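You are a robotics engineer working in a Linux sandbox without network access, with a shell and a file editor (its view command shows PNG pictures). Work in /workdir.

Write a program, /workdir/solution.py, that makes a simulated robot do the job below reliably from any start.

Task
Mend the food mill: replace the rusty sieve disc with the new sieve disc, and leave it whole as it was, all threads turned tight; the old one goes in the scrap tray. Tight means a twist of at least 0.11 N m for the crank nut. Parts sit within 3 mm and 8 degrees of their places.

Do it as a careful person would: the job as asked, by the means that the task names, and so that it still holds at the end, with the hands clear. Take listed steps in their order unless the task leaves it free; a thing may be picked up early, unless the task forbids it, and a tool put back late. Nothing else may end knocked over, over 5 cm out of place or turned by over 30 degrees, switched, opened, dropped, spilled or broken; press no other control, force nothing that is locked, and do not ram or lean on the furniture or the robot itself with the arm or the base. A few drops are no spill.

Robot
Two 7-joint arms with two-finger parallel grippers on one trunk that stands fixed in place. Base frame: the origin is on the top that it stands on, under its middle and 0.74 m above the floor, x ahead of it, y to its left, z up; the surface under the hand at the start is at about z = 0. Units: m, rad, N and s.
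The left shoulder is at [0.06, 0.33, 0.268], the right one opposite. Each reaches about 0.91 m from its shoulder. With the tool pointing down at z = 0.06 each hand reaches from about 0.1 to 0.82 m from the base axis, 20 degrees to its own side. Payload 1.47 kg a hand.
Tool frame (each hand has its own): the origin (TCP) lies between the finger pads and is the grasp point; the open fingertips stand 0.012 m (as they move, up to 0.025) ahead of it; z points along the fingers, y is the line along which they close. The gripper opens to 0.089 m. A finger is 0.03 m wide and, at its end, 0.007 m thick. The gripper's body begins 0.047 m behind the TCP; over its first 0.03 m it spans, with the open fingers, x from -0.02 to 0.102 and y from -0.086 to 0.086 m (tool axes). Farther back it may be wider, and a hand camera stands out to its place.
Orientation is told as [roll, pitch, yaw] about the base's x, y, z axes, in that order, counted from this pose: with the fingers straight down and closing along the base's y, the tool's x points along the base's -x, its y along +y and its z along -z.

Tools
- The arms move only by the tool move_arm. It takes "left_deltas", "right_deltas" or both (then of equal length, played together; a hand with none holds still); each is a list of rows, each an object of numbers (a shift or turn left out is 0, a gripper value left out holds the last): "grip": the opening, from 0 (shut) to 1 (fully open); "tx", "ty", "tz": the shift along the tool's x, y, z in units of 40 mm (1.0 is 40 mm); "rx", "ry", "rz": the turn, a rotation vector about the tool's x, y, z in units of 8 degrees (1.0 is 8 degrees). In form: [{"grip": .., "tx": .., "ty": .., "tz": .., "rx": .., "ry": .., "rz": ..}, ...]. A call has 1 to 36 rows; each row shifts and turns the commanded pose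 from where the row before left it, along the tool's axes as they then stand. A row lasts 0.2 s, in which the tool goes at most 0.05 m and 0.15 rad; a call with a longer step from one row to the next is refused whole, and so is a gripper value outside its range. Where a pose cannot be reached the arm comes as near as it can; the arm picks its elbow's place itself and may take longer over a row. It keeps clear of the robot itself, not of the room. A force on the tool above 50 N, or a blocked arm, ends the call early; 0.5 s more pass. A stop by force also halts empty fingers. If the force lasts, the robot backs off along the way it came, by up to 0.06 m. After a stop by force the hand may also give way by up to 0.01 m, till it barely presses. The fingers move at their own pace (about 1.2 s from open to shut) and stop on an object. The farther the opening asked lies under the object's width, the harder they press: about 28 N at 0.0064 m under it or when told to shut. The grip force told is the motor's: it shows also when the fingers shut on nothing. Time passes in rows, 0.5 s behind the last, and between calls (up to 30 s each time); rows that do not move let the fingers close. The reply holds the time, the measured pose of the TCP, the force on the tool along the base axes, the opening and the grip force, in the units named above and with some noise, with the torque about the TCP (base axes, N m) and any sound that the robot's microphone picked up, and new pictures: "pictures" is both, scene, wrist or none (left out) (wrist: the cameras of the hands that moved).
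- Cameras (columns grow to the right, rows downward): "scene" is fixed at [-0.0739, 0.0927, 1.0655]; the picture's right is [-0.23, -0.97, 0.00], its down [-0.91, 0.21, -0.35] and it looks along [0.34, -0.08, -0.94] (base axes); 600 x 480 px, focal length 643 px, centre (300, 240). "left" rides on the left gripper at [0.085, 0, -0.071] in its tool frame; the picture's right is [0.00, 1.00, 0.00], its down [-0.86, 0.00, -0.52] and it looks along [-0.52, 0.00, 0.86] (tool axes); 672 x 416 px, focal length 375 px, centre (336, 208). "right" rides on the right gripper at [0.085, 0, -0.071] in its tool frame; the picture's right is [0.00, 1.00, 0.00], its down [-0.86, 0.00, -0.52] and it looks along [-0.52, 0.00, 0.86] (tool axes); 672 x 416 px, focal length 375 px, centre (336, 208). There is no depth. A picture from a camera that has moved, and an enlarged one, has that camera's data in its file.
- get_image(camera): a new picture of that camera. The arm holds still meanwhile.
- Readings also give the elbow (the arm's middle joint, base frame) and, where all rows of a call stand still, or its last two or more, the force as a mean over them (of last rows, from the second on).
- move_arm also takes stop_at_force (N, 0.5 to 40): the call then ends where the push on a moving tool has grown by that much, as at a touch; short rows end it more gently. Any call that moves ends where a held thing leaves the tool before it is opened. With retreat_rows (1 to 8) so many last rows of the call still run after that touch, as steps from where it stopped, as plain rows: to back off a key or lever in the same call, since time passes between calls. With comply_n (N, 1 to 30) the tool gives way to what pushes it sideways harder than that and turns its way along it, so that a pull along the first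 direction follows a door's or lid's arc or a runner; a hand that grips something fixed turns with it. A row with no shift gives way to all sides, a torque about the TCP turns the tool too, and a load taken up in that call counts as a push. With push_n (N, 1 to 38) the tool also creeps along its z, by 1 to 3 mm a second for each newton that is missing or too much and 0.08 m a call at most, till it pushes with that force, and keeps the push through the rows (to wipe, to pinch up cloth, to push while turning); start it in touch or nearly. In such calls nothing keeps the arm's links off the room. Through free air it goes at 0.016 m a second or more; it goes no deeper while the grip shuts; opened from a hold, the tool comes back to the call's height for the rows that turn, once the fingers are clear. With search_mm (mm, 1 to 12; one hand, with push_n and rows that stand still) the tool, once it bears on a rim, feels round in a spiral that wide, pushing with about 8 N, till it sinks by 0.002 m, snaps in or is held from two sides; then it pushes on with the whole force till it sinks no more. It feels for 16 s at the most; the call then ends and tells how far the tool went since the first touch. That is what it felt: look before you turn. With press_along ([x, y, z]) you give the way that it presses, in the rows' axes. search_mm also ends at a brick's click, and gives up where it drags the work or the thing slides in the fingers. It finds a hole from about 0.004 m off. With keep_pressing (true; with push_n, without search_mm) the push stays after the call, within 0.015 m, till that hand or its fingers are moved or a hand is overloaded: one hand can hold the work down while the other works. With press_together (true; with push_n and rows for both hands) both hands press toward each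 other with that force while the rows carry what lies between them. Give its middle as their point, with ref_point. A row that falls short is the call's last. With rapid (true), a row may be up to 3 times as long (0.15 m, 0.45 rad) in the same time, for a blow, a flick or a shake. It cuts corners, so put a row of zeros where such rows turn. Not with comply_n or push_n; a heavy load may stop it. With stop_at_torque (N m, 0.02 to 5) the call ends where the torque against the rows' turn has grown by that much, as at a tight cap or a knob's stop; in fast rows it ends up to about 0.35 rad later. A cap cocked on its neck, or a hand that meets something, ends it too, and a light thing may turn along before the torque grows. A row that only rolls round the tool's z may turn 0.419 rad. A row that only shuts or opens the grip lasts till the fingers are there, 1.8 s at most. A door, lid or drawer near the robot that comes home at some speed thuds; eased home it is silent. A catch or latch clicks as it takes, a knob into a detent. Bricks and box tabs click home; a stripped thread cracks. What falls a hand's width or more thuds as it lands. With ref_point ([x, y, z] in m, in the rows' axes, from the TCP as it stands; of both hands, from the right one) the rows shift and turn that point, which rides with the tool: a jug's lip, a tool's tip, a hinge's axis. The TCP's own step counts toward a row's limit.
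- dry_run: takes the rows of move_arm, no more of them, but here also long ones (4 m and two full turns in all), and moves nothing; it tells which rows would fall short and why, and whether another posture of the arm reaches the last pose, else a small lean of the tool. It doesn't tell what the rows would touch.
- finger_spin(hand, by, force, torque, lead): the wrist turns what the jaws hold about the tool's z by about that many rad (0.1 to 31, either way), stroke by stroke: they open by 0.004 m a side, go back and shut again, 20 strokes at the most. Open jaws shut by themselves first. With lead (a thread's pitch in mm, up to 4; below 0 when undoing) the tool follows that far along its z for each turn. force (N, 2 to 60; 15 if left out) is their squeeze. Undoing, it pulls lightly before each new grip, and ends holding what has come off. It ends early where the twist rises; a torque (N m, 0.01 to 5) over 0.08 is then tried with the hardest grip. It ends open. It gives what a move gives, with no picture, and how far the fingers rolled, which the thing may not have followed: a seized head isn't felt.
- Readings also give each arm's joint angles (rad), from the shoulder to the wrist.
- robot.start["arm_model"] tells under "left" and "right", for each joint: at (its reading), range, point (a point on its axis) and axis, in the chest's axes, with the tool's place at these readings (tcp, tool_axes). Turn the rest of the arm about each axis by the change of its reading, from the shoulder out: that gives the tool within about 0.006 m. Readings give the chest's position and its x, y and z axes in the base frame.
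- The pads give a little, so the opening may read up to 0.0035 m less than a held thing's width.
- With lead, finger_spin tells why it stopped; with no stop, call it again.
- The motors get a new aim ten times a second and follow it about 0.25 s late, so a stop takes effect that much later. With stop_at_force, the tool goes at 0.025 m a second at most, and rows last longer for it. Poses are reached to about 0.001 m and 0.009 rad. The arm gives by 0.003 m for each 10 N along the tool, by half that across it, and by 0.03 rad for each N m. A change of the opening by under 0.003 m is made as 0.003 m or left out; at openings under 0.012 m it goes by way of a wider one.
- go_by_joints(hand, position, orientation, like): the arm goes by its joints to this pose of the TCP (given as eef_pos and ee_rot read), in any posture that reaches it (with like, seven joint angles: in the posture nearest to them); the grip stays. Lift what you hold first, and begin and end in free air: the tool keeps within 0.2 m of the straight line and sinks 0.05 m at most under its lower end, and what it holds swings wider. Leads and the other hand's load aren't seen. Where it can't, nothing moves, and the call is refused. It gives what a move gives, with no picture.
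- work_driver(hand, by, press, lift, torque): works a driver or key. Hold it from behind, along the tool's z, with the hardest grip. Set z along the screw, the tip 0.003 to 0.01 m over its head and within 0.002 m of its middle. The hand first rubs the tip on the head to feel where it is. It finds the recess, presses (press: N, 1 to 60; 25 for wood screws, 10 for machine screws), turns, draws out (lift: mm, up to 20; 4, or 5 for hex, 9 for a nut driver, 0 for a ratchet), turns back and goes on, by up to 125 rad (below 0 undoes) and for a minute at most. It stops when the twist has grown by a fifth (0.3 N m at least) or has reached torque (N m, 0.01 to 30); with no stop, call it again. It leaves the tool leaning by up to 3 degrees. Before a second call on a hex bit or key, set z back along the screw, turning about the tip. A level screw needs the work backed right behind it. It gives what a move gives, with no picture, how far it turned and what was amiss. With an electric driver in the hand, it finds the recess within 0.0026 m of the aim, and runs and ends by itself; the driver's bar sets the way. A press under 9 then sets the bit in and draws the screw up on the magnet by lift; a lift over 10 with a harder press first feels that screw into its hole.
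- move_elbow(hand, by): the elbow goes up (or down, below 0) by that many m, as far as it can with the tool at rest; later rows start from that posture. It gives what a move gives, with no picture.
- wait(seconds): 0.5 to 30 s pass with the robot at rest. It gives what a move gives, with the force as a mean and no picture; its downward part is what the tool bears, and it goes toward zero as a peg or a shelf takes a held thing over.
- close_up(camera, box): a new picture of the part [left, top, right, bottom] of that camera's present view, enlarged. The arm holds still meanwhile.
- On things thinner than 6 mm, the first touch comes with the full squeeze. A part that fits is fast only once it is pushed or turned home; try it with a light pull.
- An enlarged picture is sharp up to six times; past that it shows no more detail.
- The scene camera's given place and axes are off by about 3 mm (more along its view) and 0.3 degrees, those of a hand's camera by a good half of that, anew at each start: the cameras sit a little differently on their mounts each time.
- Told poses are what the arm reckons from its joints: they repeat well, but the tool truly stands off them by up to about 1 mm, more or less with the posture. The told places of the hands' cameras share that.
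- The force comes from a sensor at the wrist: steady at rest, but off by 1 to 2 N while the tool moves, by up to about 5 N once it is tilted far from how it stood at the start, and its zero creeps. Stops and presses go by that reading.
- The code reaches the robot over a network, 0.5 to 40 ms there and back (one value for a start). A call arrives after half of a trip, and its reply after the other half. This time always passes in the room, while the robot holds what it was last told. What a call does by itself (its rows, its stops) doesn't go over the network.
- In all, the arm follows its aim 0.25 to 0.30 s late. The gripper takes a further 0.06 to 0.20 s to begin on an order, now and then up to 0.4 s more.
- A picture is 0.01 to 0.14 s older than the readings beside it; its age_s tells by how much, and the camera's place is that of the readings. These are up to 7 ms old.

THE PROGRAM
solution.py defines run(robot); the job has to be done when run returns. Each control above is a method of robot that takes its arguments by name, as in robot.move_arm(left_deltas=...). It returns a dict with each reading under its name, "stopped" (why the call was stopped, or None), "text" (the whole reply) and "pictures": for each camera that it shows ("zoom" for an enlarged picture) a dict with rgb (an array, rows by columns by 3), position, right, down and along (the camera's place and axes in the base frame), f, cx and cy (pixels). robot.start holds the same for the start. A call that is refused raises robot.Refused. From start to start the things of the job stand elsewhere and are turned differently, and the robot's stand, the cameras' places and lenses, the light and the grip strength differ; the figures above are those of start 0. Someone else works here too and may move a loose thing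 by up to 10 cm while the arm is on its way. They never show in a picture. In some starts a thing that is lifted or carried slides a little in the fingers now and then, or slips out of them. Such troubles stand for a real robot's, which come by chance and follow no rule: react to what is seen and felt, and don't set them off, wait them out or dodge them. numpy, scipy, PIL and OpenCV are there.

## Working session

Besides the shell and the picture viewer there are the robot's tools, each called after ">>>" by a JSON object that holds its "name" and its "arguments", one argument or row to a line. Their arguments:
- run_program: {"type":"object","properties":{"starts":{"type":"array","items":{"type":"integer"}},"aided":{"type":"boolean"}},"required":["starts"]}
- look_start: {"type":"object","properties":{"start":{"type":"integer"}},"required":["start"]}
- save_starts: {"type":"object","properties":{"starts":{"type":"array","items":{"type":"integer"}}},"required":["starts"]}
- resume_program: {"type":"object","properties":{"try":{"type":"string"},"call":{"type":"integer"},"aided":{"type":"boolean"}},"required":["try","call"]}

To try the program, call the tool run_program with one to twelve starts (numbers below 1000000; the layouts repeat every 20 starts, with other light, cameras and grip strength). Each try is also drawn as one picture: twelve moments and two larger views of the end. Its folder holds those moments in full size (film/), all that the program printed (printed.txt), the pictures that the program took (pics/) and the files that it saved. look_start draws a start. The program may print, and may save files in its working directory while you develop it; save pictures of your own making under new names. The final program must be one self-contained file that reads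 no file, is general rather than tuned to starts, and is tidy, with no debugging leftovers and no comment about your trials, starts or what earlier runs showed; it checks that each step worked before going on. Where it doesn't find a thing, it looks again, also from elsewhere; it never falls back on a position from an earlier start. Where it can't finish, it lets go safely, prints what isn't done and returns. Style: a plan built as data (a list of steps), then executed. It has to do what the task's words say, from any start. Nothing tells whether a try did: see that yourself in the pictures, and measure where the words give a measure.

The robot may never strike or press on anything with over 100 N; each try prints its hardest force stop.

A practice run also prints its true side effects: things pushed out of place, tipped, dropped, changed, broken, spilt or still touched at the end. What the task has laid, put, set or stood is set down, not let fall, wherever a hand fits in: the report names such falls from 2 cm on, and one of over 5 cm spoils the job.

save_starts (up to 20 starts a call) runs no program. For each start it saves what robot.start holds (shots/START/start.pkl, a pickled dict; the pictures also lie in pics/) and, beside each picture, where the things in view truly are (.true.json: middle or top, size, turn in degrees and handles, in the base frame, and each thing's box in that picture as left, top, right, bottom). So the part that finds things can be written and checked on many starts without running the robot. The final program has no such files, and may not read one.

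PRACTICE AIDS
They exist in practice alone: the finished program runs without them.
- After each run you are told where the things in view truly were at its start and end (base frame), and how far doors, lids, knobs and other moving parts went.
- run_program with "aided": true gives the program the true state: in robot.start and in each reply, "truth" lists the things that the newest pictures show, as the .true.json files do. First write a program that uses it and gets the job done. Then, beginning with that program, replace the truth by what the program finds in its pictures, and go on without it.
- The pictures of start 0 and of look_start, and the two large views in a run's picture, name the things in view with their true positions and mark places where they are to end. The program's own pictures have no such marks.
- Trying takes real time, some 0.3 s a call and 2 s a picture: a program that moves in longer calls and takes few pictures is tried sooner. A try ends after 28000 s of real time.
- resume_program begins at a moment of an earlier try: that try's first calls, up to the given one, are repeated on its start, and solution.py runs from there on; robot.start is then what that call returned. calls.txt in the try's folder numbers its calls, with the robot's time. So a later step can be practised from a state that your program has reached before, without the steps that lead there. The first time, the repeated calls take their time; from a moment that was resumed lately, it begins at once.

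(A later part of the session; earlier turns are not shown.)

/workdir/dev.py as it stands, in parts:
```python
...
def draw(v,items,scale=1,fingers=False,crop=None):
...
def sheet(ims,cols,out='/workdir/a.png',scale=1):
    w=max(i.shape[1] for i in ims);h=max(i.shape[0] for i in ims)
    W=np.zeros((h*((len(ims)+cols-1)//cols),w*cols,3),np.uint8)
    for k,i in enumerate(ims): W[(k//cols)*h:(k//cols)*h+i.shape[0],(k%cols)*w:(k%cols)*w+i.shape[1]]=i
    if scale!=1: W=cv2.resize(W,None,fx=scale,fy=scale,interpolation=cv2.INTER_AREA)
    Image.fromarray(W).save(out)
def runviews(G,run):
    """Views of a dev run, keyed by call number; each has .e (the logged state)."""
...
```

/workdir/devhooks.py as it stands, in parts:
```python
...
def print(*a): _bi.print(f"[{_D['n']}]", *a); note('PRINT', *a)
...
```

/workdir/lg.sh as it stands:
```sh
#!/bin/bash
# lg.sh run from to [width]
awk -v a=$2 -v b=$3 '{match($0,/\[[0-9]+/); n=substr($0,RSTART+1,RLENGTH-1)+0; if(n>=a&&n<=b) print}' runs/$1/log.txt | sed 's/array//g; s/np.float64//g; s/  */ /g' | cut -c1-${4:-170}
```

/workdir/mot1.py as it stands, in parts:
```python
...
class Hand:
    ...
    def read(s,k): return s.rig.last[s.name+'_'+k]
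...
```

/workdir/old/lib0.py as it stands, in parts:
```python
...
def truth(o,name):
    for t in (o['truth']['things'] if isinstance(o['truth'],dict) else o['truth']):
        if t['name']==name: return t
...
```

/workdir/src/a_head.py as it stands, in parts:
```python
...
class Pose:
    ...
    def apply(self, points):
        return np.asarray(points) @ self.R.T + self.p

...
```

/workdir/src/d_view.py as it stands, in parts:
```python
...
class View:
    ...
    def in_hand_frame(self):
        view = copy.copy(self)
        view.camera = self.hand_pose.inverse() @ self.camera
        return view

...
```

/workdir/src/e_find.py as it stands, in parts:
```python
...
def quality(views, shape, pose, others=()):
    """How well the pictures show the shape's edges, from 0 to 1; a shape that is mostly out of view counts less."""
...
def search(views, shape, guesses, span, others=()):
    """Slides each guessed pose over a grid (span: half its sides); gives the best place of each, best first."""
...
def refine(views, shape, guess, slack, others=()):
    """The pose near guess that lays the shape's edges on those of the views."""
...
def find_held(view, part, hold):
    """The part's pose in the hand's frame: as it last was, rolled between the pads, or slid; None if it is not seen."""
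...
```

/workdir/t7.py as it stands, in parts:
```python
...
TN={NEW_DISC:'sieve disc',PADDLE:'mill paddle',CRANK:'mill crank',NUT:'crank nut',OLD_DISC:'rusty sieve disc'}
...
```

>>> {"name": "run_program", "arguments": {
  "starts": [40,41,43,44,45,46,48,57],
  "aided": true
}}

```text
start 40: the program ran to its end; ended at 591 s after 295 calls; force stops 0; side effects: none; picture: runs/037_start40/film.png
truly, at the start (base frame, m): food mill bowl middle [0.265, -0.015, 0.059], turned -142.0 degrees; sieve disc middle [0.349, -0.301, 0.01], turned -163.0 degrees; mill paddle middle [0.212, -0.045, 0.07], turned -142.0 degrees; mill crank middle [0.193, -0.059, 0.11], turned -142.0 degrees; crank nut middle [0.219, -0.04, 0.117], turned -142.0 degrees; rusty sieve disc middle [0.219, -0.04, 0.042], turned -142.0 degrees; leaflet middle [0.572, -0.148, 0.133], turned -88.0 degrees; scrap tray middle [0.3, 0.27, 0.01], turned -90.0 degrees
truly, at the end (base frame, m): food mill bowl middle [0.262, -0.018, 0.059], turned -141.0 degrees; sieve disc middle [0.217, -0.044, 0.042], turned -132.0 degrees; mill paddle middle [0.21, -0.049, 0.07], turned -142.0 degrees; mill crank middle [0.192, -0.063, 0.11], turned -144.0 degrees; crank nut middle [0.217, -0.044, 0.117], turned 140.0 degrees; rusty sieve disc middle [0.299, 0.273, 0.014], turned -121.0 degrees; scrap tray inside top [0.3, 0.27, 0.004], turned -90.0 degrees
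[295] The mill is mended.

start 41: the program ran to its end; ended at 652 s after 332 calls; force stops 0; side effects: none; picture: runs/037_start41/film.png
truly, at the start (base frame, m): food mill bowl middle [0.208, -0.015, 0.059], turned -85.0 degrees; sieve disc middle [0.336, -0.268, 0.01], turned 176.0 degrees; mill paddle middle [0.203, -0.075, 0.07], turned -85.0 degrees; mill crank middle [0.206, -0.099, 0.11], turned -85.0 degrees; crank nut middle [0.203, -0.066, 0.117], turned -85.0 degrees; rusty sieve disc middle [0.203, -0.066, 0.042], turned -85.0 degrees; scrap tray inside top [0.3, 0.27, 0.004], turned -90.0 degrees; leaflet middle [0.601, 0.019, 0.133], turned -109.0 degrees; scrap tray middle [0.3, 0.27, 0.01], turned -90.0 degrees
truly, at the end (base frame, m): food mill bowl middle [0.208, -0.016, 0.059], turned -86.0 degrees; sieve disc middle [0.203, -0.068, 0.042], turned -141.0 degrees; mill paddle middle [0.203, -0.076, 0.07], turned -90.0 degrees; mill crank middle [0.203, -0.099, 0.111], turned -92.0 degrees; crank nut middle [0.203, -0.068, 0.117], turned -142.0 degrees; rusty sieve disc middle [0.299, 0.27, 0.014], turned -49.0 degrees; scrap tray inside top [0.3, 0.27, 0.004], turned -90.0 degrees
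[214] put the crank back: the crank is not where it was expected
[247] start the crank nut on its thread: the right hand met something on its way down
[251] start the crank nut on its thread: the right hand met something on its way down
[255] start the crank nut on its thread: the right hand met something on its way down
[259] start the crank nut on its thread: the right hand met something on its way down
[263] start the crank nut on its thread: the right hand met something on its way down
[267] start the crank nut on its thread: the right hand met something on its way down
[271] start the crank nut on its thread: the right hand met something on its way down
[275] start the crank nut on its thread: the right hand met something on its way down
[279] start the crank nut on its thread: the right hand met something on its way down
[332] The mill is mended.

start 43: the program ran to its end; ended at 561 s after 276 calls; force stops 0; side effects: none; picture: runs/037_start43/film.png
truly, at the start (base frame, m): food mill bowl middle [0.247, -0.044, 0.059], turned -110.0 degrees; sieve disc middle [0.303, -0.353, 0.01], turned -136.0 degrees; mill paddle middle [0.219, -0.097, 0.07], turned -110.0 degrees; mill crank middle [0.211, -0.119, 0.11], turned -110.0 degrees; crank nut middle [0.222, -0.089, 0.117], turned -110.0 degrees; rusty sieve disc middle [0.222, -0.089, 0.042], turned -110.0 degrees; scrap tray inside top [0.3, 0.27, 0.004], turned -90.0 degrees; leaflet middle [0.608, -0.1, 0.133], turned -75.0 degrees
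truly, at the end (base frame, m): food mill bowl middle [0.249, -0.042, 0.059], turned -109.0 degrees; sieve disc middle [0.224, -0.088, 0.042], turned -82.0 degrees; mill paddle middle [0.222, -0.096, 0.07], turned -106.0 degrees; mill crank middle [0.215, -0.118, 0.111], turned -108.0 degrees; crank nut middle [0.224, -0.088, 0.117], turned -158.0 degrees; rusty sieve disc middle [0.3, 0.271, 0.014], turned -55.0 degrees; scrap tray inside top [0.3, 0.27, 0.004], turned -90.0 degrees
[276] The mill is mended.

start 44: the program ran to its end; ended at 563 s after 275 calls; force stops 0; side effects: none; picture: runs/037_start44/film.png
truly, at the start (base frame, m): food mill bowl middle [0.317, 0.02, 0.059], turned -95.0 degrees; sieve disc middle [0.338, -0.249, 0.01], turned -3.0 degrees; mill paddle middle [0.303, -0.039, 0.07], turned -95.0 degrees; mill crank middle [0.301, -0.063, 0.11], turned -95.0 degrees; crank nut middle [0.304, -0.031, 0.117], turned -95.0 degrees; rusty sieve disc middle [0.304, -0.031, 0.042], turned -95.0 degrees; scrap tray inside top [0.3, 0.27, 0.004], turned -90.0 degrees; leaflet middle [0.592, -0.022, 0.133], turned -105.0 degrees; scrap tray middle [0.3, 0.27, 0.01], turned -90.0 degrees
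truly, at the end (base frame, m): food mill bowl middle [0.314, 0.02, 0.059], turned -96.0 degrees; sieve disc middle [0.3, -0.03, 0.042], turned 63.0 degrees; mill paddle middle [0.299, -0.038, 0.07], turned -98.0 degrees; mill crank middle [0.296, -0.061, 0.11], turned -99.0 degrees; crank nut middle [0.301, -0.03, 0.117], turned 141.0 degrees; rusty sieve disc middle [0.301, 0.266, 0.014], turned -56.0 degrees; scrap tray inside top [0.3, 0.27, 0.004], turned -90.0 degrees
[275] The mill is mended.

start 45: the program ran to its end; ended at 623 s after 319 calls; force stops 0; side effects: none; picture: runs/037_start45/film.png
truly, at the start (base frame, m): food mill bowl middle [0.38, -0.017, 0.059], turned -60.0 degrees; sieve disc middle [0.197, -0.311, 0.01], turned 17.0 degrees; mill paddle middle [0.402, -0.073, 0.07], turned -60.0 degrees; mill crank middle [0.414, -0.094, 0.11], turned -60.0 degrees; crank nut middle [0.398, -0.066, 0.117], turned -60.0 degrees; rusty sieve disc middle [0.398, -0.066, 0.042], turned -60.0 degrees; scrap tray middle [0.3, 0.27, 0.01], turned -90.0 degrees; leaflet middle [0.668, -0.004, 0.133], turned -89.0 degrees
truly, at the end (base frame, m): food mill bowl middle [0.384, -0.017, 0.059], turned -63.0 degrees; sieve disc middle [0.4, -0.067, 0.042], turned 21.0 degrees; mill paddle middle [0.404, -0.074, 0.07], turned -64.0 degrees; mill crank middle [0.414, -0.095, 0.11], turned -65.0 degrees; crank nut middle [0.4, -0.067, 0.117], turned 166.0 degrees; rusty sieve disc middle [0.3, 0.271, 0.014], turned -21.0 degrees; scrap tray inside top [0.3, 0.27, 0.004], turned -90.0 degrees
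[204] put the paddle back: the paddle sticks on the post
[319] The mill is mended.

start 46: the program ran to its end; ended at 575 s after 280 calls; force stops 0; side effects: none; picture: runs/037_start46/film.png
truly, at the start (base frame, m): food mill bowl middle [0.342, -0.044, 0.059], turned -89.0 degrees; sieve disc middle [0.241, -0.284, 0.01], turned -93.0 degrees; mill paddle middle [0.334, -0.104, 0.07], turned -89.0 degrees; mill crank middle [0.335, -0.127, 0.11], turned -89.0 degrees; crank nut middle [0.334, -0.095, 0.117], turned -89.0 degrees; rusty sieve disc middle [0.334, -0.095, 0.042], turned -89.0 degrees; scrap tray inside top [0.3, 0.27, 0.004], turned -90.0 degrees; leaflet middle [0.621, -0.071, 0.133], turned -104.0 degrees; scrap tray middle [0.3, 0.27, 0.01], turned -90.0 degrees
truly, at the end (base frame, m): food mill bowl middle [0.349, -0.041, 0.059], turned -93.0 degrees; sieve disc middle [0.337, -0.092, 0.042], turned -53.0 degrees; mill paddle middle [0.337, -0.1, 0.07], turned -91.0 degrees; mill crank middle [0.337, -0.123, 0.11], turned -93.0 degrees; crank nut middle [0.337, -0.092, 0.117], turned 102.0 degrees; rusty sieve disc middle [0.3, 0.267, 0.014], turned -43.0 degrees; scrap tray inside top [0.3, 0.27, 0.004], turned -90.0 degrees
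[280] The mill is mended.

start 48: the program ran to its end; ended at 568 s after 286 calls; force stops 0; side effects: none; picture: runs/037_start48/film.png
truly, at the start (base frame, m): food mill bowl middle [0.379, -0.146, 0.059], turned -75.0 degrees; sieve disc middle [0.209, -0.45, 0.01], turned -15.0 degrees; mill paddle middle [0.386, -0.206, 0.07], turned -75.0 degrees; mill crank middle [0.393, -0.228, 0.11], turned -75.0 degrees; crank nut middle [0.384, -0.197, 0.117], turned -75.0 degrees; rusty sieve disc middle [0.384, -0.197, 0.042], turned -75.0 degrees; scrap tray middle [0.3, 0.12, 0.01], turned -90.0 degrees; leaflet middle [0.647, -0.24, 0.133], turned -89.0 degrees
truly, at the end (base frame, m): food mill bowl middle [0.379, -0.146, 0.059], turned -76.0 degrees; sieve disc middle [0.383, -0.197, 0.042], turned 31.0 degrees; mill paddle middle [0.385, -0.205, 0.07], turned -77.0 degrees; mill crank middle [0.39, -0.228, 0.11], turned -79.0 degrees; crank nut middle [0.383, -0.197, 0.117], turned 75.0 degrees; rusty sieve disc middle [0.3, 0.123, 0.014], turned -70.0 degrees; scrap tray inside top [0.3, 0.12, 0.004], turned -90.0 degrees
[286] The mill is mended.

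start 57: the program ran to its end; ended at 575 s after 286 calls; force stops 0; side effects: none; picture: runs/037_start57/film.png
truly, at the start (base frame, m): food mill bowl middle [0.205, -0.037, 0.059], turned -84.0 degrees; sieve disc middle [0.202, -0.295, 0.01], turned -111.0 degrees; mill paddle middle [0.202, -0.097, 0.07], turned -84.0 degrees; mill crank middle [0.205, -0.121, 0.11], turned -84.0 degrees; crank nut middle [0.202, -0.089, 0.117], turned -84.0 degrees; rusty sieve disc middle [0.202, -0.089, 0.042], turned -84.0 degrees; scrap tray inside top [0.25, 0.22, 0.004], turned -90.0 degrees; leaflet middle [0.549, 0.059, 0.133], turned -98.0 degrees; scrap tray middle [0.25, 0.22, 0.01], turned -90.0 degrees
truly, at the end (base frame, m): food mill bowl middle [0.201, -0.037, 0.059], turned -84.0 degrees; rusty sieve disc middle [0.25, 0.222, 0.014], turned -63.0 degrees; scrap tray inside top [0.25, 0.22, 0.004], turned -90.0 degrees
[286] The mill is mended.
```

```bash
cd /workdir && ./lg.sh 037_start41 196 290 170 | grep -v "truth food\|handle\|rim \|anchors" | head -70; ./lg.sh 037_start45 190 215 170 | grep -v "truth food\|handle\|rim \|anchors"
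```

```text
 [198 372s] held paddle 0.6249 [ -1.3 -0.3 -64.5] [ 0.2299 0.8151 -0. ] 0.2282 | 0.6166 [ -1.3 -0.3 -64.7] [0.4 1.1 0. ] 0.301
 [198 372s] truth paddle err mm [ 0.5 -0.3 -0.6] yaw -85.7 -86.0 tilt 1.0 0 at [0.205, -0.073, 0.181]
 [200 376s] enter [ 0.2031 -0.0664 0.1691] [ 0.203 -0.0665 0.1005]
 [203 384s] down -0.0005 [-0.2, 0.4, 0.2]
 [206 387s] near paddle 0.5814 [203.6 -67. 35.3] -86.1459 [-0.0921 -0.2484 -0. ] 1
 [206 387s] truth paddle err mm [ 0.2 -0.9 -0.7] yaw -86.1 -86.0 tilt 0.3 0 at [0.204, -0.075, 0.07]
 [206 387s] ===== put the crank back
 [207 387s] chosen right 0.0161 6 0 [ 0.4944 -0.3422 0.028 ] [0. 0. 0.] 2.45
 [211 396s] standing crank [(0.82, ([ 0.494, -0.342, 0. ]), 1.0)]
 [211 396s] truth crank err mm [-0.5 0.3 -0.2] yaw -141.9 -142.0 tilt 0.0 0 at [0.47, -0.362, 0.017]
 [214 401s] near crank 0.1471 [ 492.9 -335.6 0. ] 37.1763 [0. 0. 0.] 2
 [214 401s] PRINT put the crank back: the crank is not where it was expected
 [215 408s] ===== put the crank back
 [216 408s] chosen right 0.0004 6 0 [ 0.4944 -0.3421 0.028 ] [0. 0. 0.] 2.4495
 [220 414s] standing crank [(0.13, ([ 0.499, -0.33 , 0. ]), 0.0), (0.58, ([ 0.564, -0.281, 0. ]), 1.0)]
 [220 414s] truth crank err mm [-0.4 -0.1 -0.2] yaw -141.7 -144.0 tilt 0.0 0 at [0.539, -0.301, 0.017]
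 [221 414s] chosen right 0.5337 6 0 [ 0.561 -0.2835 0.0277] [ 0. 9.7 -0. ] 2.5653
 [226 424s] standing crank [(0.81, ([ 0.564, -0.282, 0. ]), 1.0)]
 [226 424s] truth crank err mm [-0.7 0.1 -0.2] yaw -143.7 -144.0 tilt 0.0 0 at [0.539, -0.301, 0.017]
 [230 430s] near crank 0.8174 [ 563.9 -282.3 0. ] -143.5729 [0. 0. 0.] 1
 [230 430s] truth crank err mm [-0.6 -0.1 -0.2] yaw -143.6 -144.0 tilt 0.0 0 at [0.539, -0.301, 0.017]
 [234 438s] held crank 0.7043 [ 1.5 0.2 -28.3] [-0.3 -9.3 0. ] -0.5042 | 0.7222 [ 2. 0.2 -28.9] [-0.3 -9.1 0. ] -0.5116
 [234 438s] truth crank err mm [-0.2 -0.1 -0.3] yaw -86.5 -86.0 tilt 0.7 0 at [0.205, -0.099, 0.166]
 [234 438s] near paddle 0.5475 [203.6 -66.5 36. ] -85.9031 [0. 0. 0.] 1
 [234 438s] truth paddle err mm [ 1.2 -0.5 0. ] yaw -85.9 -86.0 tilt 0.0 0 at [0.203, -0.075, 0.07]
 [237 444s] enter [ 0.2036 -0.0694 0.136 ] [ 0.2035 -0.0696 0.1222]
 [240 448s] down -0.0001 [-0.5, 0.3, 0.3]
 [244 453s] near crank 0.7601 [204.2 -66.4 94.8] -85.7161 [ 0.8 8.4 -0. ] 1
 [244 453s] truth crank err mm [ 0.6 -0.1 -0.2] yaw -85.7 -86.0 tilt 8.4 10 at [0.206, -0.1, 0.107]
 [244 453s] ===== start the crank nut on its thread
 [245 453s] chosen right 0.0088 122 0 [0.3695 0.0807 0.0275] [0. 0. 0.] 2.3987
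 [247 457s] PRINT start the crank nut on its thread: the right hand met something on its way down
 [248 459s] ===== start the crank nut on its thread
 [249 459s] chosen right 0.0088 122 0 [0.3695 0.0807 0.0275] [0. 0. 0.] 2.3987
 [251 462s] PRINT start the crank nut on its thread: the right hand met something on its way down
 [252 463s] ===== start the crank nut on its thread
 [253 463s] chosen right 0.0088 122 0 [0.3695 0.0807 0.0275] [0. 0. 0.] 2.3987
 [255 467s] PRINT start the crank nut on its thread: the right hand met something on its way down
 [256 469s] ===== start the crank nut on its thread
 [257 469s] chosen right 0.0087 122 0 [0.3695 0.0807 0.0275] [0. 0. 0.] 2.3987
 [259 472s] PRINT start the crank nut on its thread: the right hand met something on its way down
 [260 475s] ===== start the crank nut on its thread
 [261 475s] chosen right 0.0088 122 0 [0.3695 0.0807 0.0275] [0. 0. 0.] 2.3987
 [263 479s] PRINT start the crank nut on its thread: the right hand met something on its way down
 [264 481s] ===== start the crank nut on its thread
 [265 481s] chosen right 0.0088 122 0 [0.3695 0.0807 0.0275] [0. 0. 0.] 2.3987
 [267 485s] PRINT start the crank nut on its thread: the right hand met something on its way down
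 [268 488s] ===== start the crank nut on its thread
 [269 488s] chosen right 0.0087 122 0 [0.3695 0.0807 0.0275] [0. 0. 0.] 2.3987
 [271 492s] PRINT start the crank nut on its thread: the right hand met something on its way down
 [272 495s] ===== start the crank nut on its thread
 [273 495s] chosen right 0.0088 122 0 [0.3695 0.0807 0.0275] [0. 0. 0.] 2.3987
 [275 500s] PRINT start the crank nut on its thread: the right hand met something on its way down
 [276 503s] ===== start the crank nut on its thread
 [277 503s] chosen right 0.0089 122 0 [0.3695 0.0807 0.0275] [0. 0. 0.] 2.3987
 [279 508s] PRINT start the crank nut on its thread: the right hand met something on its way down
 [280 512s] ===== start the crank nut on its thread
 [281 512s] chosen right 0.0089 122 0 [0.3695 0.0807 0.0275] [0. 0. 0.] 2.3987
 [285 518s] standing crank nut [(0.1, ([0.382, 0.088, 0. ]), 0.0), (0.57, ([0.322, 0.148, 0. ]), 1.0), (0.12, ([0.342, 0.052, 0. ]), 0.1111111111111111), (0.22, ([0.425, 
 [285 518s] truth crank nut err mm [ 0.7 -0.1 -0.5] yaw 0.0 102.0 tilt 0.0 0 at [0.321, 0.148, 0.009]
 [286 518s] chosen right 0.0572 118 0 [0.3217 0.1479 0.0275] [0. 0. 0.] 2.3937
 [192 358s] standing paddle [(0.71, ([ 0.532, -0.38 , -0. ]), 1.0)]
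 [192 358s] truth paddle err mm [ 1.2 -1. -0. ] yaw -100.3 -100.0 tilt 0.0 0 at [0.529, -0.388, 0.034]
 [195 362s] near paddle 0.7009 [ 531.8 -379.9 -0. ] -100.09 [0. 0. 0.] 1
 [195 362s] truth paddle err mm [ 1.2 -0.7 0. ] yaw -100.1 -100.0 tilt 0.0 0 at [0.529, -0.388, 0.034]
 [199 370s] held paddle 0.5819 [ 0.8 0.5 -64. ] [0.2648 0.1122 0. ] -0.272 | 0.6345 [ 0. 0.4 -67.4] [ 5. 0.3 -0. ] -0.0181
 [199 370s] truth paddle err mm [ 2.3 1.1 -3.4] yaw -61.1 -61.0 tilt 5.4 0 at [0.402, -0.077, 0.181]
 [201 375s] enter [ 0.4038 -0.0644 0.1721] [ 0.4041 -0.0643 0.1032]
 [204 379s] down 0.0501 [-0.2, 0.9, 0.6]
 [204 379s] PRINT put the paddle back: the paddle sticks on the post
 [205 382s] spot [ 0.55 -0.37 0. ] 0.3629
 [206 382s] chosen right 0.0068 70 0 [ 0.5559 -0.3702 0.0644] [-0.1 -5. -0. ] 3.1507
 [210 390s] held paddle 0.5391 [ 1.7 -0. -67.7] [ 2.7 0.4 -0. ] -7.6947 | 0.6451 [ 6.3 0.1 -65.5] [-5.2 -0.9 0. ] -5.8253
 [210 390s] truth paddle err mm [-7.3 -0.3 -1.3] yaw -105.3 -106.0 tilt 10.2 10 at [0.549, -0.378, 0.125]
 [210 390s] ground 75 70
 [211 390s] chosen right 0.0002 70 0 [ 0.5503 -0.3698 0.063 ] [-0. 5.2 -0. ] 2.8504
```

```bash
cd /workdir && sed -n 244,256p runs/037_start41/calls.txt | cut -c1-260; sed -n 280,284p runs/037_start41/calls.txt | cut -c1-260; cat t7.py lastv.py; ls runs/037_start41 runs/037_start41/film | head -60
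```

```text
244 452.6 s get_image
245 453.1 s dry_run
246 455.6 s move_arm
247 457.2 s move_arm
248 458.6 s move_arm
249 458.8 s dry_run
250 459.6 s move_arm
251 461.6 s move_arm
252 463.3 s move_arm
253 463.5 s dry_run
254 464.2 s move_arm
255 466.7 s move_arm
256 468.9 s move_arm
280 511.6 s move_arm
281 511.8 s dry_run
282 512.6 s move_arm
283 516.6 s move_arm
284 517.9 s move_arm
from dev import *
import sys
G={'note':note}; G.update(compare=lambda *a:0); exec(src(),G); globals().update({k:v for k,v in G.items() if k[0]!='_'})
def others(v,part): return [(k.shape,v.mill@p) for k,p in v.fitted.items() if k is not part]+[(k.shape,p) for k,p in v.lying.items() if k is not part]+[(RIM,v.mill)]
TN={NEW_DISC:'sieve disc',PADDLE:'mill paddle',CRANK:'mill crank',NUT:'crank nut',OLD_DISC:'rusty sieve disc'}
CASES=[('030_start4',(194,196,198),NEW_DISC),('030_start4',(200,202,204),CRANK),('030_start4',(200,202,204),PADDLE),('030_start4',(223,225,227),NUT)]
if __name__=='__main__':
  ims=[]
  for run,ns,part in CASES:
    V=runviews(G,run); vs=[V(n) for n in ns if n in V.E]; t0=time.time()
    t=next(v.truth[TN[part]] for v in vs if TN[part] in v.truth)
    pose=find_fallen(vs,part,vs[0].hand_pose.p,0.22,vs[0].mill,others(vs[0],part))
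    print(part.name,len(vs),t['centre'],t['tilt'],'->',pose and (pose.apply(part.shape.middle),np.degrees(pose.tilt)),round(time.time()-t0,1),'s')
    ims.append(draw(vs[1],[(part.shape,pose)],2,crop=(t['centre'],(390,330))))
  sheet(ims,4)
# lastv.py run:n ...   the view logged at or before call n, with the beliefs drawn
from t7 import *
ims=[]; sc=float(os.environ.get('S',0.65))
for a in sys.argv[1:]:
    run,ns=a.split(':'); V=runviews(G,run)
    for n in map(int,ns.split(',')):
        v=V(max(k for k in V.ns if k<=n)); it=[(k.shape,p) for k,p in v.lying.items()]+([(v.part.shape,v.hand_pose@v.hold)] if v.part else [])
        im=draw(v,it if os.environ.get('D','1')=='1' else []); cv2.putText(im,f"{run[4:]} {v.e['n']}",(5,20),0,0.6,(255,255,255),2); ims.append(im)
sheet(ims,int(os.environ.get('C',3)),scale=sc)
runs/037_start41:
calls.txt
film
film.png
log.txt
map115.png
map74.png
map95.png
pics
printed.txt
solution.py
state_0.txt
state_10.txt
state_106.txt
state_126.txt
state_164.txt
state_18.txt
state_186.txt
state_206.txt
state_215.txt
state_244.txt
state_248.txt
state_252.txt
state_256.txt
state_260.txt
state_264.txt
state_268.txt
state_272.txt
state_276.txt
state_280.txt
state_306.txt
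state_326.txt
state_331.txt
state_85.txt
views.pkl

runs/037_start41/film:
00_0s.png
01_25s.png
02_61s.png
03_84s.png
04_107s.png
05_141s.png
06_202s.png
07_253s.png
08_320s.png
09_400s.png
10_552s.png
11_652s.png
```

```bash
cd /workdir && python3 lastv.py 037_start41:244,285,290 037_start45:199,210 && cp a.png b.png && python3 -c "
from PIL import Image
im=Image.open('runs/037_start41/film/10_552s.png'); print(im.size); 
a=Image.open('b.png'); print(a.size); im=im.resize((im.width*270//im.height,270)); a.paste(im,(880,272)); a.save('a.png')"
```

```text
(640, 400)
(1310, 541)
```

View /workdir/a.png

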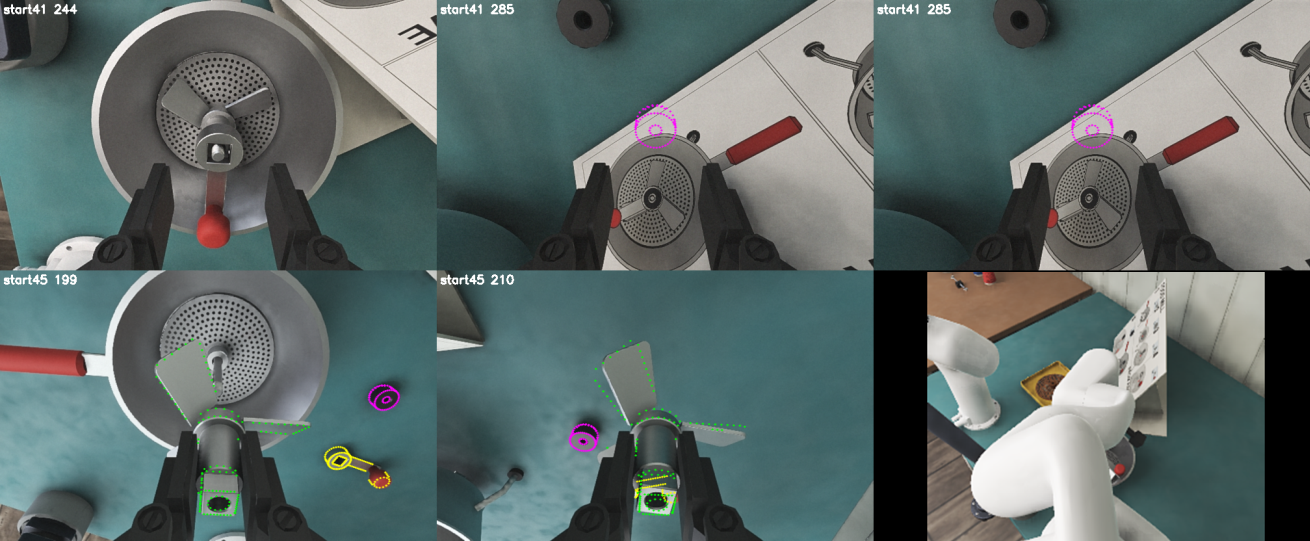

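```bash
cd /workdir && python3 - <<'E'
import pickle,numpy as np
V=pickle.load(open('runs/037_start41/views.pkl','rb'))
last={}
for v in V:
    for k in ('leaflet','crank nut','mill crank'):
        t=v['truth'].get(k)
        if t and 'centre' in t:
            key=(tuple(np.round(t['centre'],2)),round(t['yaw']/3),t['tilt'])
            if last.get(k)!=key: print(v['n'],k,t['centre'],t['yaw'],t['tilt'], 'hand',v['pose'][0].round(3)); last[k]=key
E
cat runs/037_start41/printed.txt | tail -5; sed -n 204,222p runs/037_start41/calls.txt
```

```text
3 crank nut [0.203, -0.066, 0.117] -85.0 0 hand [0.38 0.3  0.42]
3 mill crank [0.206, -0.099, 0.11] -85.0 1 hand [0.38 0.3  0.42]
12 leaflet [0.601, 0.019, 0.133] -109.0 0 hand [ 0.206 -0.067  0.24 ]
79 crank nut [0.37, 0.08, 0.098] 124.0 0 hand [0.37  0.08  0.117]
79 mill crank [0.209, -0.101, 0.106] -83.0 15 hand [0.37  0.08  0.117]
85 crank nut [0.369, 0.081, 0.009] 124.0 0 hand [0.37  0.08  0.098]
100 mill crank [0.469, -0.361, 0.107] -142.0 1 hand [ 0.494 -0.341  0.119]
106 mill crank [0.47, -0.362, 0.017] -142.0 0 hand [ 0.495 -0.341  0.098]
214 mill crank [0.539, -0.301, 0.017] -144.0 0 hand [ 0.495 -0.343  0.028]
234 leaflet [0.457, 0.096, 0.136] -145.0 1 hand [ 0.203 -0.071  0.177]
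234 crank nut [0.321, 0.148, 0.009] 102.0 0 hand [ 0.203 -0.071  0.177]
234 mill crank [0.205, -0.099, 0.166] -86.0 0 hand [ 0.203 -0.071  0.177]
244 mill crank [0.206, -0.1, 0.107] -86.0 10 hand [ 0.204 -0.07   0.173]
285 leaflet [0.526, 0.106, 0.133] -138.0 0 hand [0.369 0.081 0.095]
291 leaflet [0.526, 0.105, 0.133] -138.0 0 hand [0.321 0.148 0.095]
298 crank nut [0.202, -0.065, 0.156] -152.0 0 hand [ 0.202 -0.066  0.175]
329 crank nut [0.203, -0.068, 0.117] -142.0 0 hand [ 0.202 -0.066  0.18 ]
329 mill crank [0.203, -0.099, 0.111] -92.0 1 hand [ 0.202 -0.066  0.18 ]
[267] start the crank nut on its thread: the right hand met something on its way down
[271] start the crank nut on its thread: the right hand met something on its way down
[275] start the crank nut on its thread: the right hand met something on its way down
[279] start the crank nut on its thread: the right hand met something on its way down
[332] The mill is mended.
204 385.2 s move_arm
205 387.2 s move_arm
206 387.2 s get_image
207 387.5 s dry_run
208 391.1 s move_arm
209 394.9 s move_arm
210 396.2 s move_arm
211 396.2 s get_image
212 400.1 s move_arm
213 400.9 s move_arm
214 400.9 s get_image
215 408.0 s move_arm
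216 408.1 s dry_run
217 408.9 s move_arm
218 412.7 s move_arm
219 414.1 s move_arm
220 414.1 s get_image
221 414.5 s dry_run
222 416.5 s move_arm
```

```bash
cd /workdir && python3 - <<'E'
import re,glob
rows=[]
for f in sorted(glob.glob('runs/03[3-7]*/log.txt')):
    L=open(f).read().splitlines()
    for i,l in enumerate(L):
        m=re.search(r'\[(\d+) \d+s\] held (crank nut|crank|paddle|new sieve disc|rusty sieve disc) (\S+) \[(.*?)\] \[(.*?)\] (\S+) \| (\S+) \[(.*?)\] \[(.*?)\] (\S+)',l)
        if m:
            t=next((x for x in L[i+1:i+3] if 'truth' in x and m[2] in x),'')
            d=float(m[7])-float(m[3])
            rows.append((m[2],d,f[5:-8],m[1],float(m[3]),m[4],m[5],float(m[7]),m[8],m[9],re.sub(r'.*err mm','',t).split(' at ')[0]))
from collections import Counter
print(Counter(r[0] for r in rows))
for r in sorted(rows,key=lambda r:(r[0],-r[1])):
    if r[1]>0.025 and r[4]>0.3 or r[1]>0.025 and r[7]>.55: print(r[0][:6],f'{r[1]:.2f}',r[2][:3]+r[2][9:],r[3],f'{r[4]:.2f}',' '.join(r[5].split()),'/',' '.join(r[6].split()[:2]),'|',f'{r[7]:.2f}',' '.join(r[8].split()),'/',' '.join(r[9].split()[:2]),r[10])
E
```

```text
Counter({'crank nut': 59, 'paddle': 48, 'rusty sieve disc': 45, 'crank': 44, 'new sieve disc': 19})
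crank 0.31 03522 221 0.39 3.3 -0.2 -28. / -0.0617 0.4265 | 0.70 -2.6 -0.3 -26.9 / -0.1 10.6  [-1.4 -0.3 -0.5] yaw -89.9 -90.0 tilt 10.3 8
crank 0.16 03523 251 0.50 0.1 -0.7 -29.1 / -0.0325 0.238 | 0.66 -0.4 -0.7 -28.9 / -0.1 4.5  [-1.5  0.4 -0.3] yaw -108.2 -108.0 tilt 4.6 5
crank 0.13 03511 314 0.59 -2.1 -0.1 -27.9 / 0.3 2.9 | 0.73 -0.8 -0.2 -30.1 / 0.2 4.5  [ 0.2 -0.2 -1.1] yaw -94.9 -95.0 tilt 4.2 4
crank 0.13 03511 183 0.59 2.6 -1.2 -30.8 / -24. 3.4 | 0.72 4.1 -0.2 -30.3 / -19.1 4.  [-0.3  0.3  0.1] yaw 21.7 26.0 tilt 4.6 6
crank 0.05 0368 188 0.55 -26.3 65.3 -18.3 / -67.9 12.5 | 0.60 -27.7 63.2 -16.5 / -64.3 18.2  [ 0.9  2.9 -0.9] yaw 137.6 138.0 tilt 25.0 23
crank 0.05 0368 188 0.55 -26.3 65.3 -18.3 / -67.9 12.5 | 0.60 -27.7 63.2 -16.5 / -64.3 18.2  [ 0.9  2.9 -0.9] yaw 137.6 138.0 tilt 25.0 23
crank 0.04 03523 102 0.70 -1.9 -0.7 -27.9 / -0.3 3.2 | 0.74 -1.8 -0.7 -28.9 / -0.3 5.1  [-1.4  1.2  2.1] yaw -52.6 -53.0 tilt 2.6 4
crank 0.04 03521 226 0.72 -0.3 0.6 -27.2 / 0.2191 0.1711 | 0.75 0.5 0.5 -28. / 0.2217 0.1873  [ 0.5  1.2 -1.1] yaw -83.0 -84.0 tilt 0.4 0
crank 0.03 0369 524 0.67 -0.3 0.7 -27.8 / -0.2033 0.6267 | 0.70 2. 0.6 -30.1 / -0.2071 0.2674  [ 1.4  0.  -0.5] yaw -88.2 -89.0 tilt 0.3 0
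crank  0.48 03412 216 0.09 -5.8 0. -17.2 / -30.3 23.6 | 0.57 9.9 -0. -16.2 / -26.8 20.6  [-91.8 -84.8  98. ] yaw 53.1 -109.0 tilt 13.7 90
crank  0.43 03511 346 0.30 4.4 0. -27.5 / -0.2145 0.5804 | 0.73 0.7 -0. -23.1 / -0.6041 0.8441  [1.  0.  0.7] yaw -33.8 138.0 tilt 0.7 0
crank  0.24 03421 169 0.30 4.1 -0.2 -30.9 / -16.3 18.1 | 0.55 9.6 -0.4 -32.9 / -23.4 25.7  [  80.1 -516.4   81.4] yaw -89.6 -147.0 tilt 10.7 90
crank  0.13 03421 227 0.39 13. 0.2 -29. / -7.5 -24.7 | 0.52 14. 0.1 -21.9 / -15.5 -50.4  [   4.8 -546.9   89.7] yaw 99.5 -147.0 tilt 52.2 90
crank  0.10 03412 99 0.39 11. 0.1 -33.9 / -4.7 -9.9 | 0.48 12.6 0.1 -25.1 / -22.5 -46.9  [-74.9 -24.7  -1.3] yaw -118.9 9.0 tilt 52.1 7
crank  0.10 03518 240 0.65 3. -0. -28.3 / 1.7 1.2 | 0.75 -0.2 0.1 -25.7 / 0.272 0.1039  [-1.  -0.1 -0.5] yaw -111.2 129.0 tilt 0.2 0
crank  0.09 03740 80 0.57 3.8 -0.2 -27.2 / -1.3 0. | 0.65 1.5 -0.5 -25.2 / -0.3104 -0.0071  [-0.  -2.2 -0.9] yaw 61.7 170.0 tilt 0.5 0
crank  0.07 03412 197 0.38 -5.2 -0.5 -30.4 / 19.1 -15.9 | 0.45 -0.3 -0. -17.2 / -30. 23.3  [-51.7  -2.8  94.4] yaw 51.7 -109.0 tilt 62.2 90
crank  0.06 03421 301 0.42 7.8 0.2 -24.4 / 0. 25.6 | 0.48 17.9 0.2 -24. / -0.1 52.6  [  88.7 -536.5   89.6] yaw 108.0 -147.0 tilt 52.6 90
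crank  0.04 03740 257 0.57 1.3 -0.4 -26.9 / 3.1 -9.3 | 0.61 1.3 -0.4 -22.1 / 10.9 -34.1  [-0.1 -0.7  0.4] yaw 12.5 131.0 tilt 0.3 0
crank  0.03 03421 197 0.48 0.5 0.2 -21.6 / -12.5 -9.7 | 0.51 17.3 0.1 -25.4 / -39.8 -31.3  [   3.1 -561.    91.1] yaw -54.6 -147.0 tilt 16.1 90
crank  0.03 0357 80 0.77 -0.3 -0.5 -27.3 / 0.0747 0.8287 | 0.80 -2.2 -0.5 -25.7 / -0.0929 -0.5026  [-1.2 -0.8 -0.9] yaw 115.1 -40.0 tilt 1.1 1
crank  0.03 03757 85 0.74 -0.8 -0.2 -27.3 / -0.6417 0.6538 | 0.76 -2.3 -0.2 -26. / 0.1499 -0.1811  [-0.3 -0.8 -0.6] yaw 91.9 20.0 tilt 1.1 0
new si 0.25 03745 179 0.51 -2.3 0. -31.2 / 1.7 -11.5 | 0.76 -3.4 0.2 -31.7 / 2. -15.1  [ 2.6  0.3 -0.6] yaw -6.7 12.0 tilt 5.4 6
new si 0.03 03748 178 0.71 -2. 0.4 -32.3 / -3.1 -8.9 | 0.73 -2.1 0.6 -32.3 / -2.9 -8.9  [-0.  -0.3 -0.3] yaw 46.1 31.0 tilt 0.5 0
paddle 0.24 03745 233 0.35 -3.5 0.2 -63.8 / -0.4866 -0.2368 | 0.59 -1. 0.3 -69.2 / 0.5121 0.3429  [ 1.4 -0.1 -0.3] yaw -54.6 -54.0 tilt 0.5 0
paddle 0.11 03520 213 0.57 -2.9 0.1 -64.9 / 0.4115 0.8704 | 0.68 -1.4 0.2 -67.4 / 1.3 0.9  [ 0.1 -0.5 -0.4] yaw 168.8 169.0 tilt 0.3 1
paddle 0.11 03745 210 0.54 1.7 -0. -67.7 / 2.7 0.4 | 0.65 6.3 0.1 -65.5 / -5.2 -0.9  [-7.3 -0.3 -1.3] yaw -105.3 -106.0 tilt 10.2 10
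paddle 0.09 03512 202 0.54 0.7 0. -64.5 / 0.9648 0.2082 | 0.63 3.1 0.2 -67. / 1.5 0.6  [-1.6 -1.1 -2.8] yaw -89.1 -89.0 tilt 1.4 0
paddle 0.05 03745 199 0.58 0.8 0.5 -64. / 0.2648 0.1122 | 0.63 0. 0.4 -67.4 / 5. 0.3  [ 2.3  1.1 -3.4] yaw -61.1 -61.0 tilt 5.4 0
paddle 0.03 03521 203 0.64 -1.5 -0.3 -64.6 / 0.6927 0.1814 | 0.67 1.6 -0.4 -67.6 / 1.1 0.1  [1.4 0.  0. ] yaw -82.4 -84.0 tilt 0.6 0
paddle 0.03 03744 202 0.57 0.1 -0.4 -65.1 / -0.0248 0.238 | 0.60 -0.1 -0.3 -66.6 / 1.9 1.4  [-0.5 -0.8 -0.3] yaw -95.8 -96.0 tilt 0.3 0
paddle 0.03 0368 252 0.64 -32.8 -0.2 -48.4 / 39.4 30.7 | 0.67 -33.5 0.1 -47.8 / 39. 30.6  [-2.6  1.1 -1.8] yaw 60.9 60.0 tilt 1.9 1
rusty  0.49 0369 276 0.21 0.9 0. -32.7 / 1.1 -0.4 | 0.70 0.4 -0.2 -37.4 / 0.2844 -0.1679  [-0.5 -0.4 -0.9] yaw -156.9 -58.0 tilt 0.5 1
rusty  0.18 03522 147 0.40 -2.6 -0.2 -40.3 / 0.3507 0.9001 | 0.58 -0.5 -0.8 -43. / -0.5398 0.022  [-0.2 -1.2 -0.7] yaw -63.4 -58.0 tilt 0.8 0
rusty  0.10 03740 156 0.60 0.6 -0.6 -39.7 / -0.5575 0.0505 | 0.70 -0.5 -1. -39.5 / -0.0187 -0.53  [-1.   0.1 -0.4] yaw -98.7 -104.0 tilt 0.7 0
rusty  0.10 0369 255 0.66 -0.8 -0.6 -31.2 / 0.2315 -0.6193 | 0.76 -1.5 -0.8 -30.9 / 0.539 -0.3751  [-0.4  0.3 -0.4] yaw -134.7 -36.0 tilt 0.7 0
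rusty  0.04 03741 150 0.66 -0.3 0.7 -40.4 / 0.2956 -0.4832 | 0.70 -0.9 1. -40.2 / -0.0645 -0.5055  [ 0.7  0.7 -0.1] yaw -29.9 -30.0 tilt 0.5 0
```

```bash
cd /workdir && cat dev.py | head -70; cat > t12.py <<'E'
from t7 import *
ims=[]
for a in sys.argv[1:]:
    run,n=a.split(':'); V=runviews(G,run); v=V(int(n)); part=v.part; t=v.truth[TN[part]]
    u=v.in_hand_frame()
    tight=refine([u],part.shape,v.hold,(0.003,0.0005,0.0005,0.005,0.005,0.04))
    new=find_held(v,part,v.hold)
    for h in (tight,new):
        print(a,round(quality([u],part.shape,h),2),(h.p*1e3).round(1),np.degrees(h.lean).round(1))
        ims.append(draw(v,[(part.shape,v.hand_pose@h)],2,crop=((v.hand_pose@v.hold).apply([0,0,0.035]),(660,620))))
sheet(ims,2)
E
python3 t12.py 037_start45:199
```

```text
import numpy as np, cv2, json, glob, os, pickle, time
from PIL import Image
np.set_printoptions(suppress=True,precision=4,linewidth=200)
def src(*names): return ''.join(open(f).read() for f in sorted(glob.glob('/workdir/src/*.py')) if not names or os.path.basename(f)[0] in names)
VERBOSE=[True]
def note(*a):
    if VERBOSE[0]: print('     .',*[round(x,3) if isinstance(x,float) else x for x in a])
CAM=np.array([[0,1,0],[-0.8547,0,-0.5191],[-0.5191,0,0.8547]]).T
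FLIP=np.diag([-1.,1,-1])
def loadpic(path):
    d=json.load(open(path[:-4]+'.json')); d['rgb']=np.array(Image.open(path).convert('RGB')); return d
def toolof(G,d):
    R=np.array([d['right'],d['down'],d['along']]).T@CAM.T
    return G['Pose'](np.array(d['position'])-R@np.array([0.0854,0,-0.0705]),R@FLIP)
def view(G,path,opening=0.05,mount=None,tint=None,hand=None):
    d=loadpic(path); v=G['View'](d,hand or toolof(G,d),opening,mount or G['Pose'](),tint); v.rgb=d['rgb']; return v
def draw(v,items,scale=1,fingers=False,crop=None):
    im=cv2.resize(v.rgb,None,fx=scale,fy=scale,interpolation=cv2.INTER_CUBIC)
    if fingers:
        e=cv2.resize(v.free,None,fx=scale,fy=scale,interpolation=cv2.INTER_NEAREST); e=cv2.morphologyEx(e,cv2.MORPH_GRADIENT,np.ones((2,2),np.uint8))>0; im[e]=(0,128,255)
    for k,it in enumerate(items):
        sh,pose=it[:2]
        if pose is None: continue
        p,t=v.edges(sh,pose,it[2] if len(it)>2 else ())
        if len(p)==0: continue
        for q in (v.project(pose.apply(p))+0.5)*scale-0.5: cv2.circle(im,(int(round(q[0]*16)),int(round(q[1]*16))),16,[(0,255,0),(255,0,255),(255,255,0),(0,255,255)][k%4],-1,cv2.LINE_AA,4)
    if crop is not None:
        c=((v.project(np.array(crop[0]))+0.5)*scale).astype(int); w,h=crop[1]
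        x=np.clip(c[0]-w//2,0,max(0,im.shape[1]-w)); y=np.clip(c[1]-h//2,0,max(0,im.shape[0]-h)); im=im[y:y+h,x:x+w]
    return im
def sheet(ims,cols,out='/workdir/a.png',scale=1):
    w=max(i.shape[1] for i in ims);h=max(i.shape[0] for i in ims)
    W=np.zeros((h*((len(ims)+cols-1)//cols),w*cols,3),np.uint8)
    for k,i in enumerate(ims): W[(k//cols)*h:(k//cols)*h+i.shape[0],(k%cols)*w:(k%cols)*w+i.shape[1]]=i
    if scale!=1: W=cv2.resize(W,None,fx=scale,fy=scale,interpolation=cv2.INTER_AREA)
    Image.fromarray(W).save(out)
def runviews(G,run):
    """Views of a dev run, keyed by call number; each has .e (the logged state)."""
    L=pickle.load(open(glob.glob(f'/workdir/runs/{run}/views.pkl')[0],'rb')); F=[f for f in sorted(glob.glob(f'/workdir/runs/{run}/pics/*.png')) if '/000_' not in f]
    P=lambda p: None if p is None else G['Pose'](*p)
    T={t.name:t for t in map(G.get,('TRAY','OLD_DISC','NEW_DISC','PADDLE','CRANK','NUT'))}
    cams=[toolof(G,json.load(open(f[:-4]+'.json'))) for f in F]; E={}; k=0; tints={}
    for e in L:
        while k<len(F) and (np.linalg.norm(cams[k].p-e['pose'][0])>0.004 or cams[k].angle_to(P(e['pose']))>0.03): k+=1
        if k<len(F): E[e['n']]=(e,F[k]); k+=1
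    def V(n,mount=None):
        e,f=E[n]
        if e['hand'] not in tints: e0,f0=next(x for x in E.values() if x[0]['hand']==e['hand']); tints[e['hand']]=e['tint'] if isinstance(e['tint'],tuple) else view(G,f0,e0['opening']).palette
        v=view(G,f,e['opening'],mount or P(e['mount']),tints[e['hand']],P(e['pose'])); v.e=e; v.mill=P(e['mill']); v.hold=P(e['hold']); v.part=T.get(e['part'])
        v.fitted={T[k]:P(p) for k,p in e['fitted'].items()}; v.lying={T[k]:P(p) for k,p in e['lying'].items()}; v.truth=e['truth']; return v
    V.ns=list(E); V.E=E
    return V
     . held paddle 0.582 [  0.7512   0.467  -64.0011] [0.2648 0.1122 0.    ] -0.272 | 0.634 [  0.0147   0.4414 -67.4122] [ 4.9774  0.3174 -0.    ] -0.018
037_start45:199 0.56 [  0.8   0.4 -63.9] [0. 0. 0.]
037_start45:199 0.63 [  0.    0.4 -67.4] [ 5.   0.3 -0. ]
```

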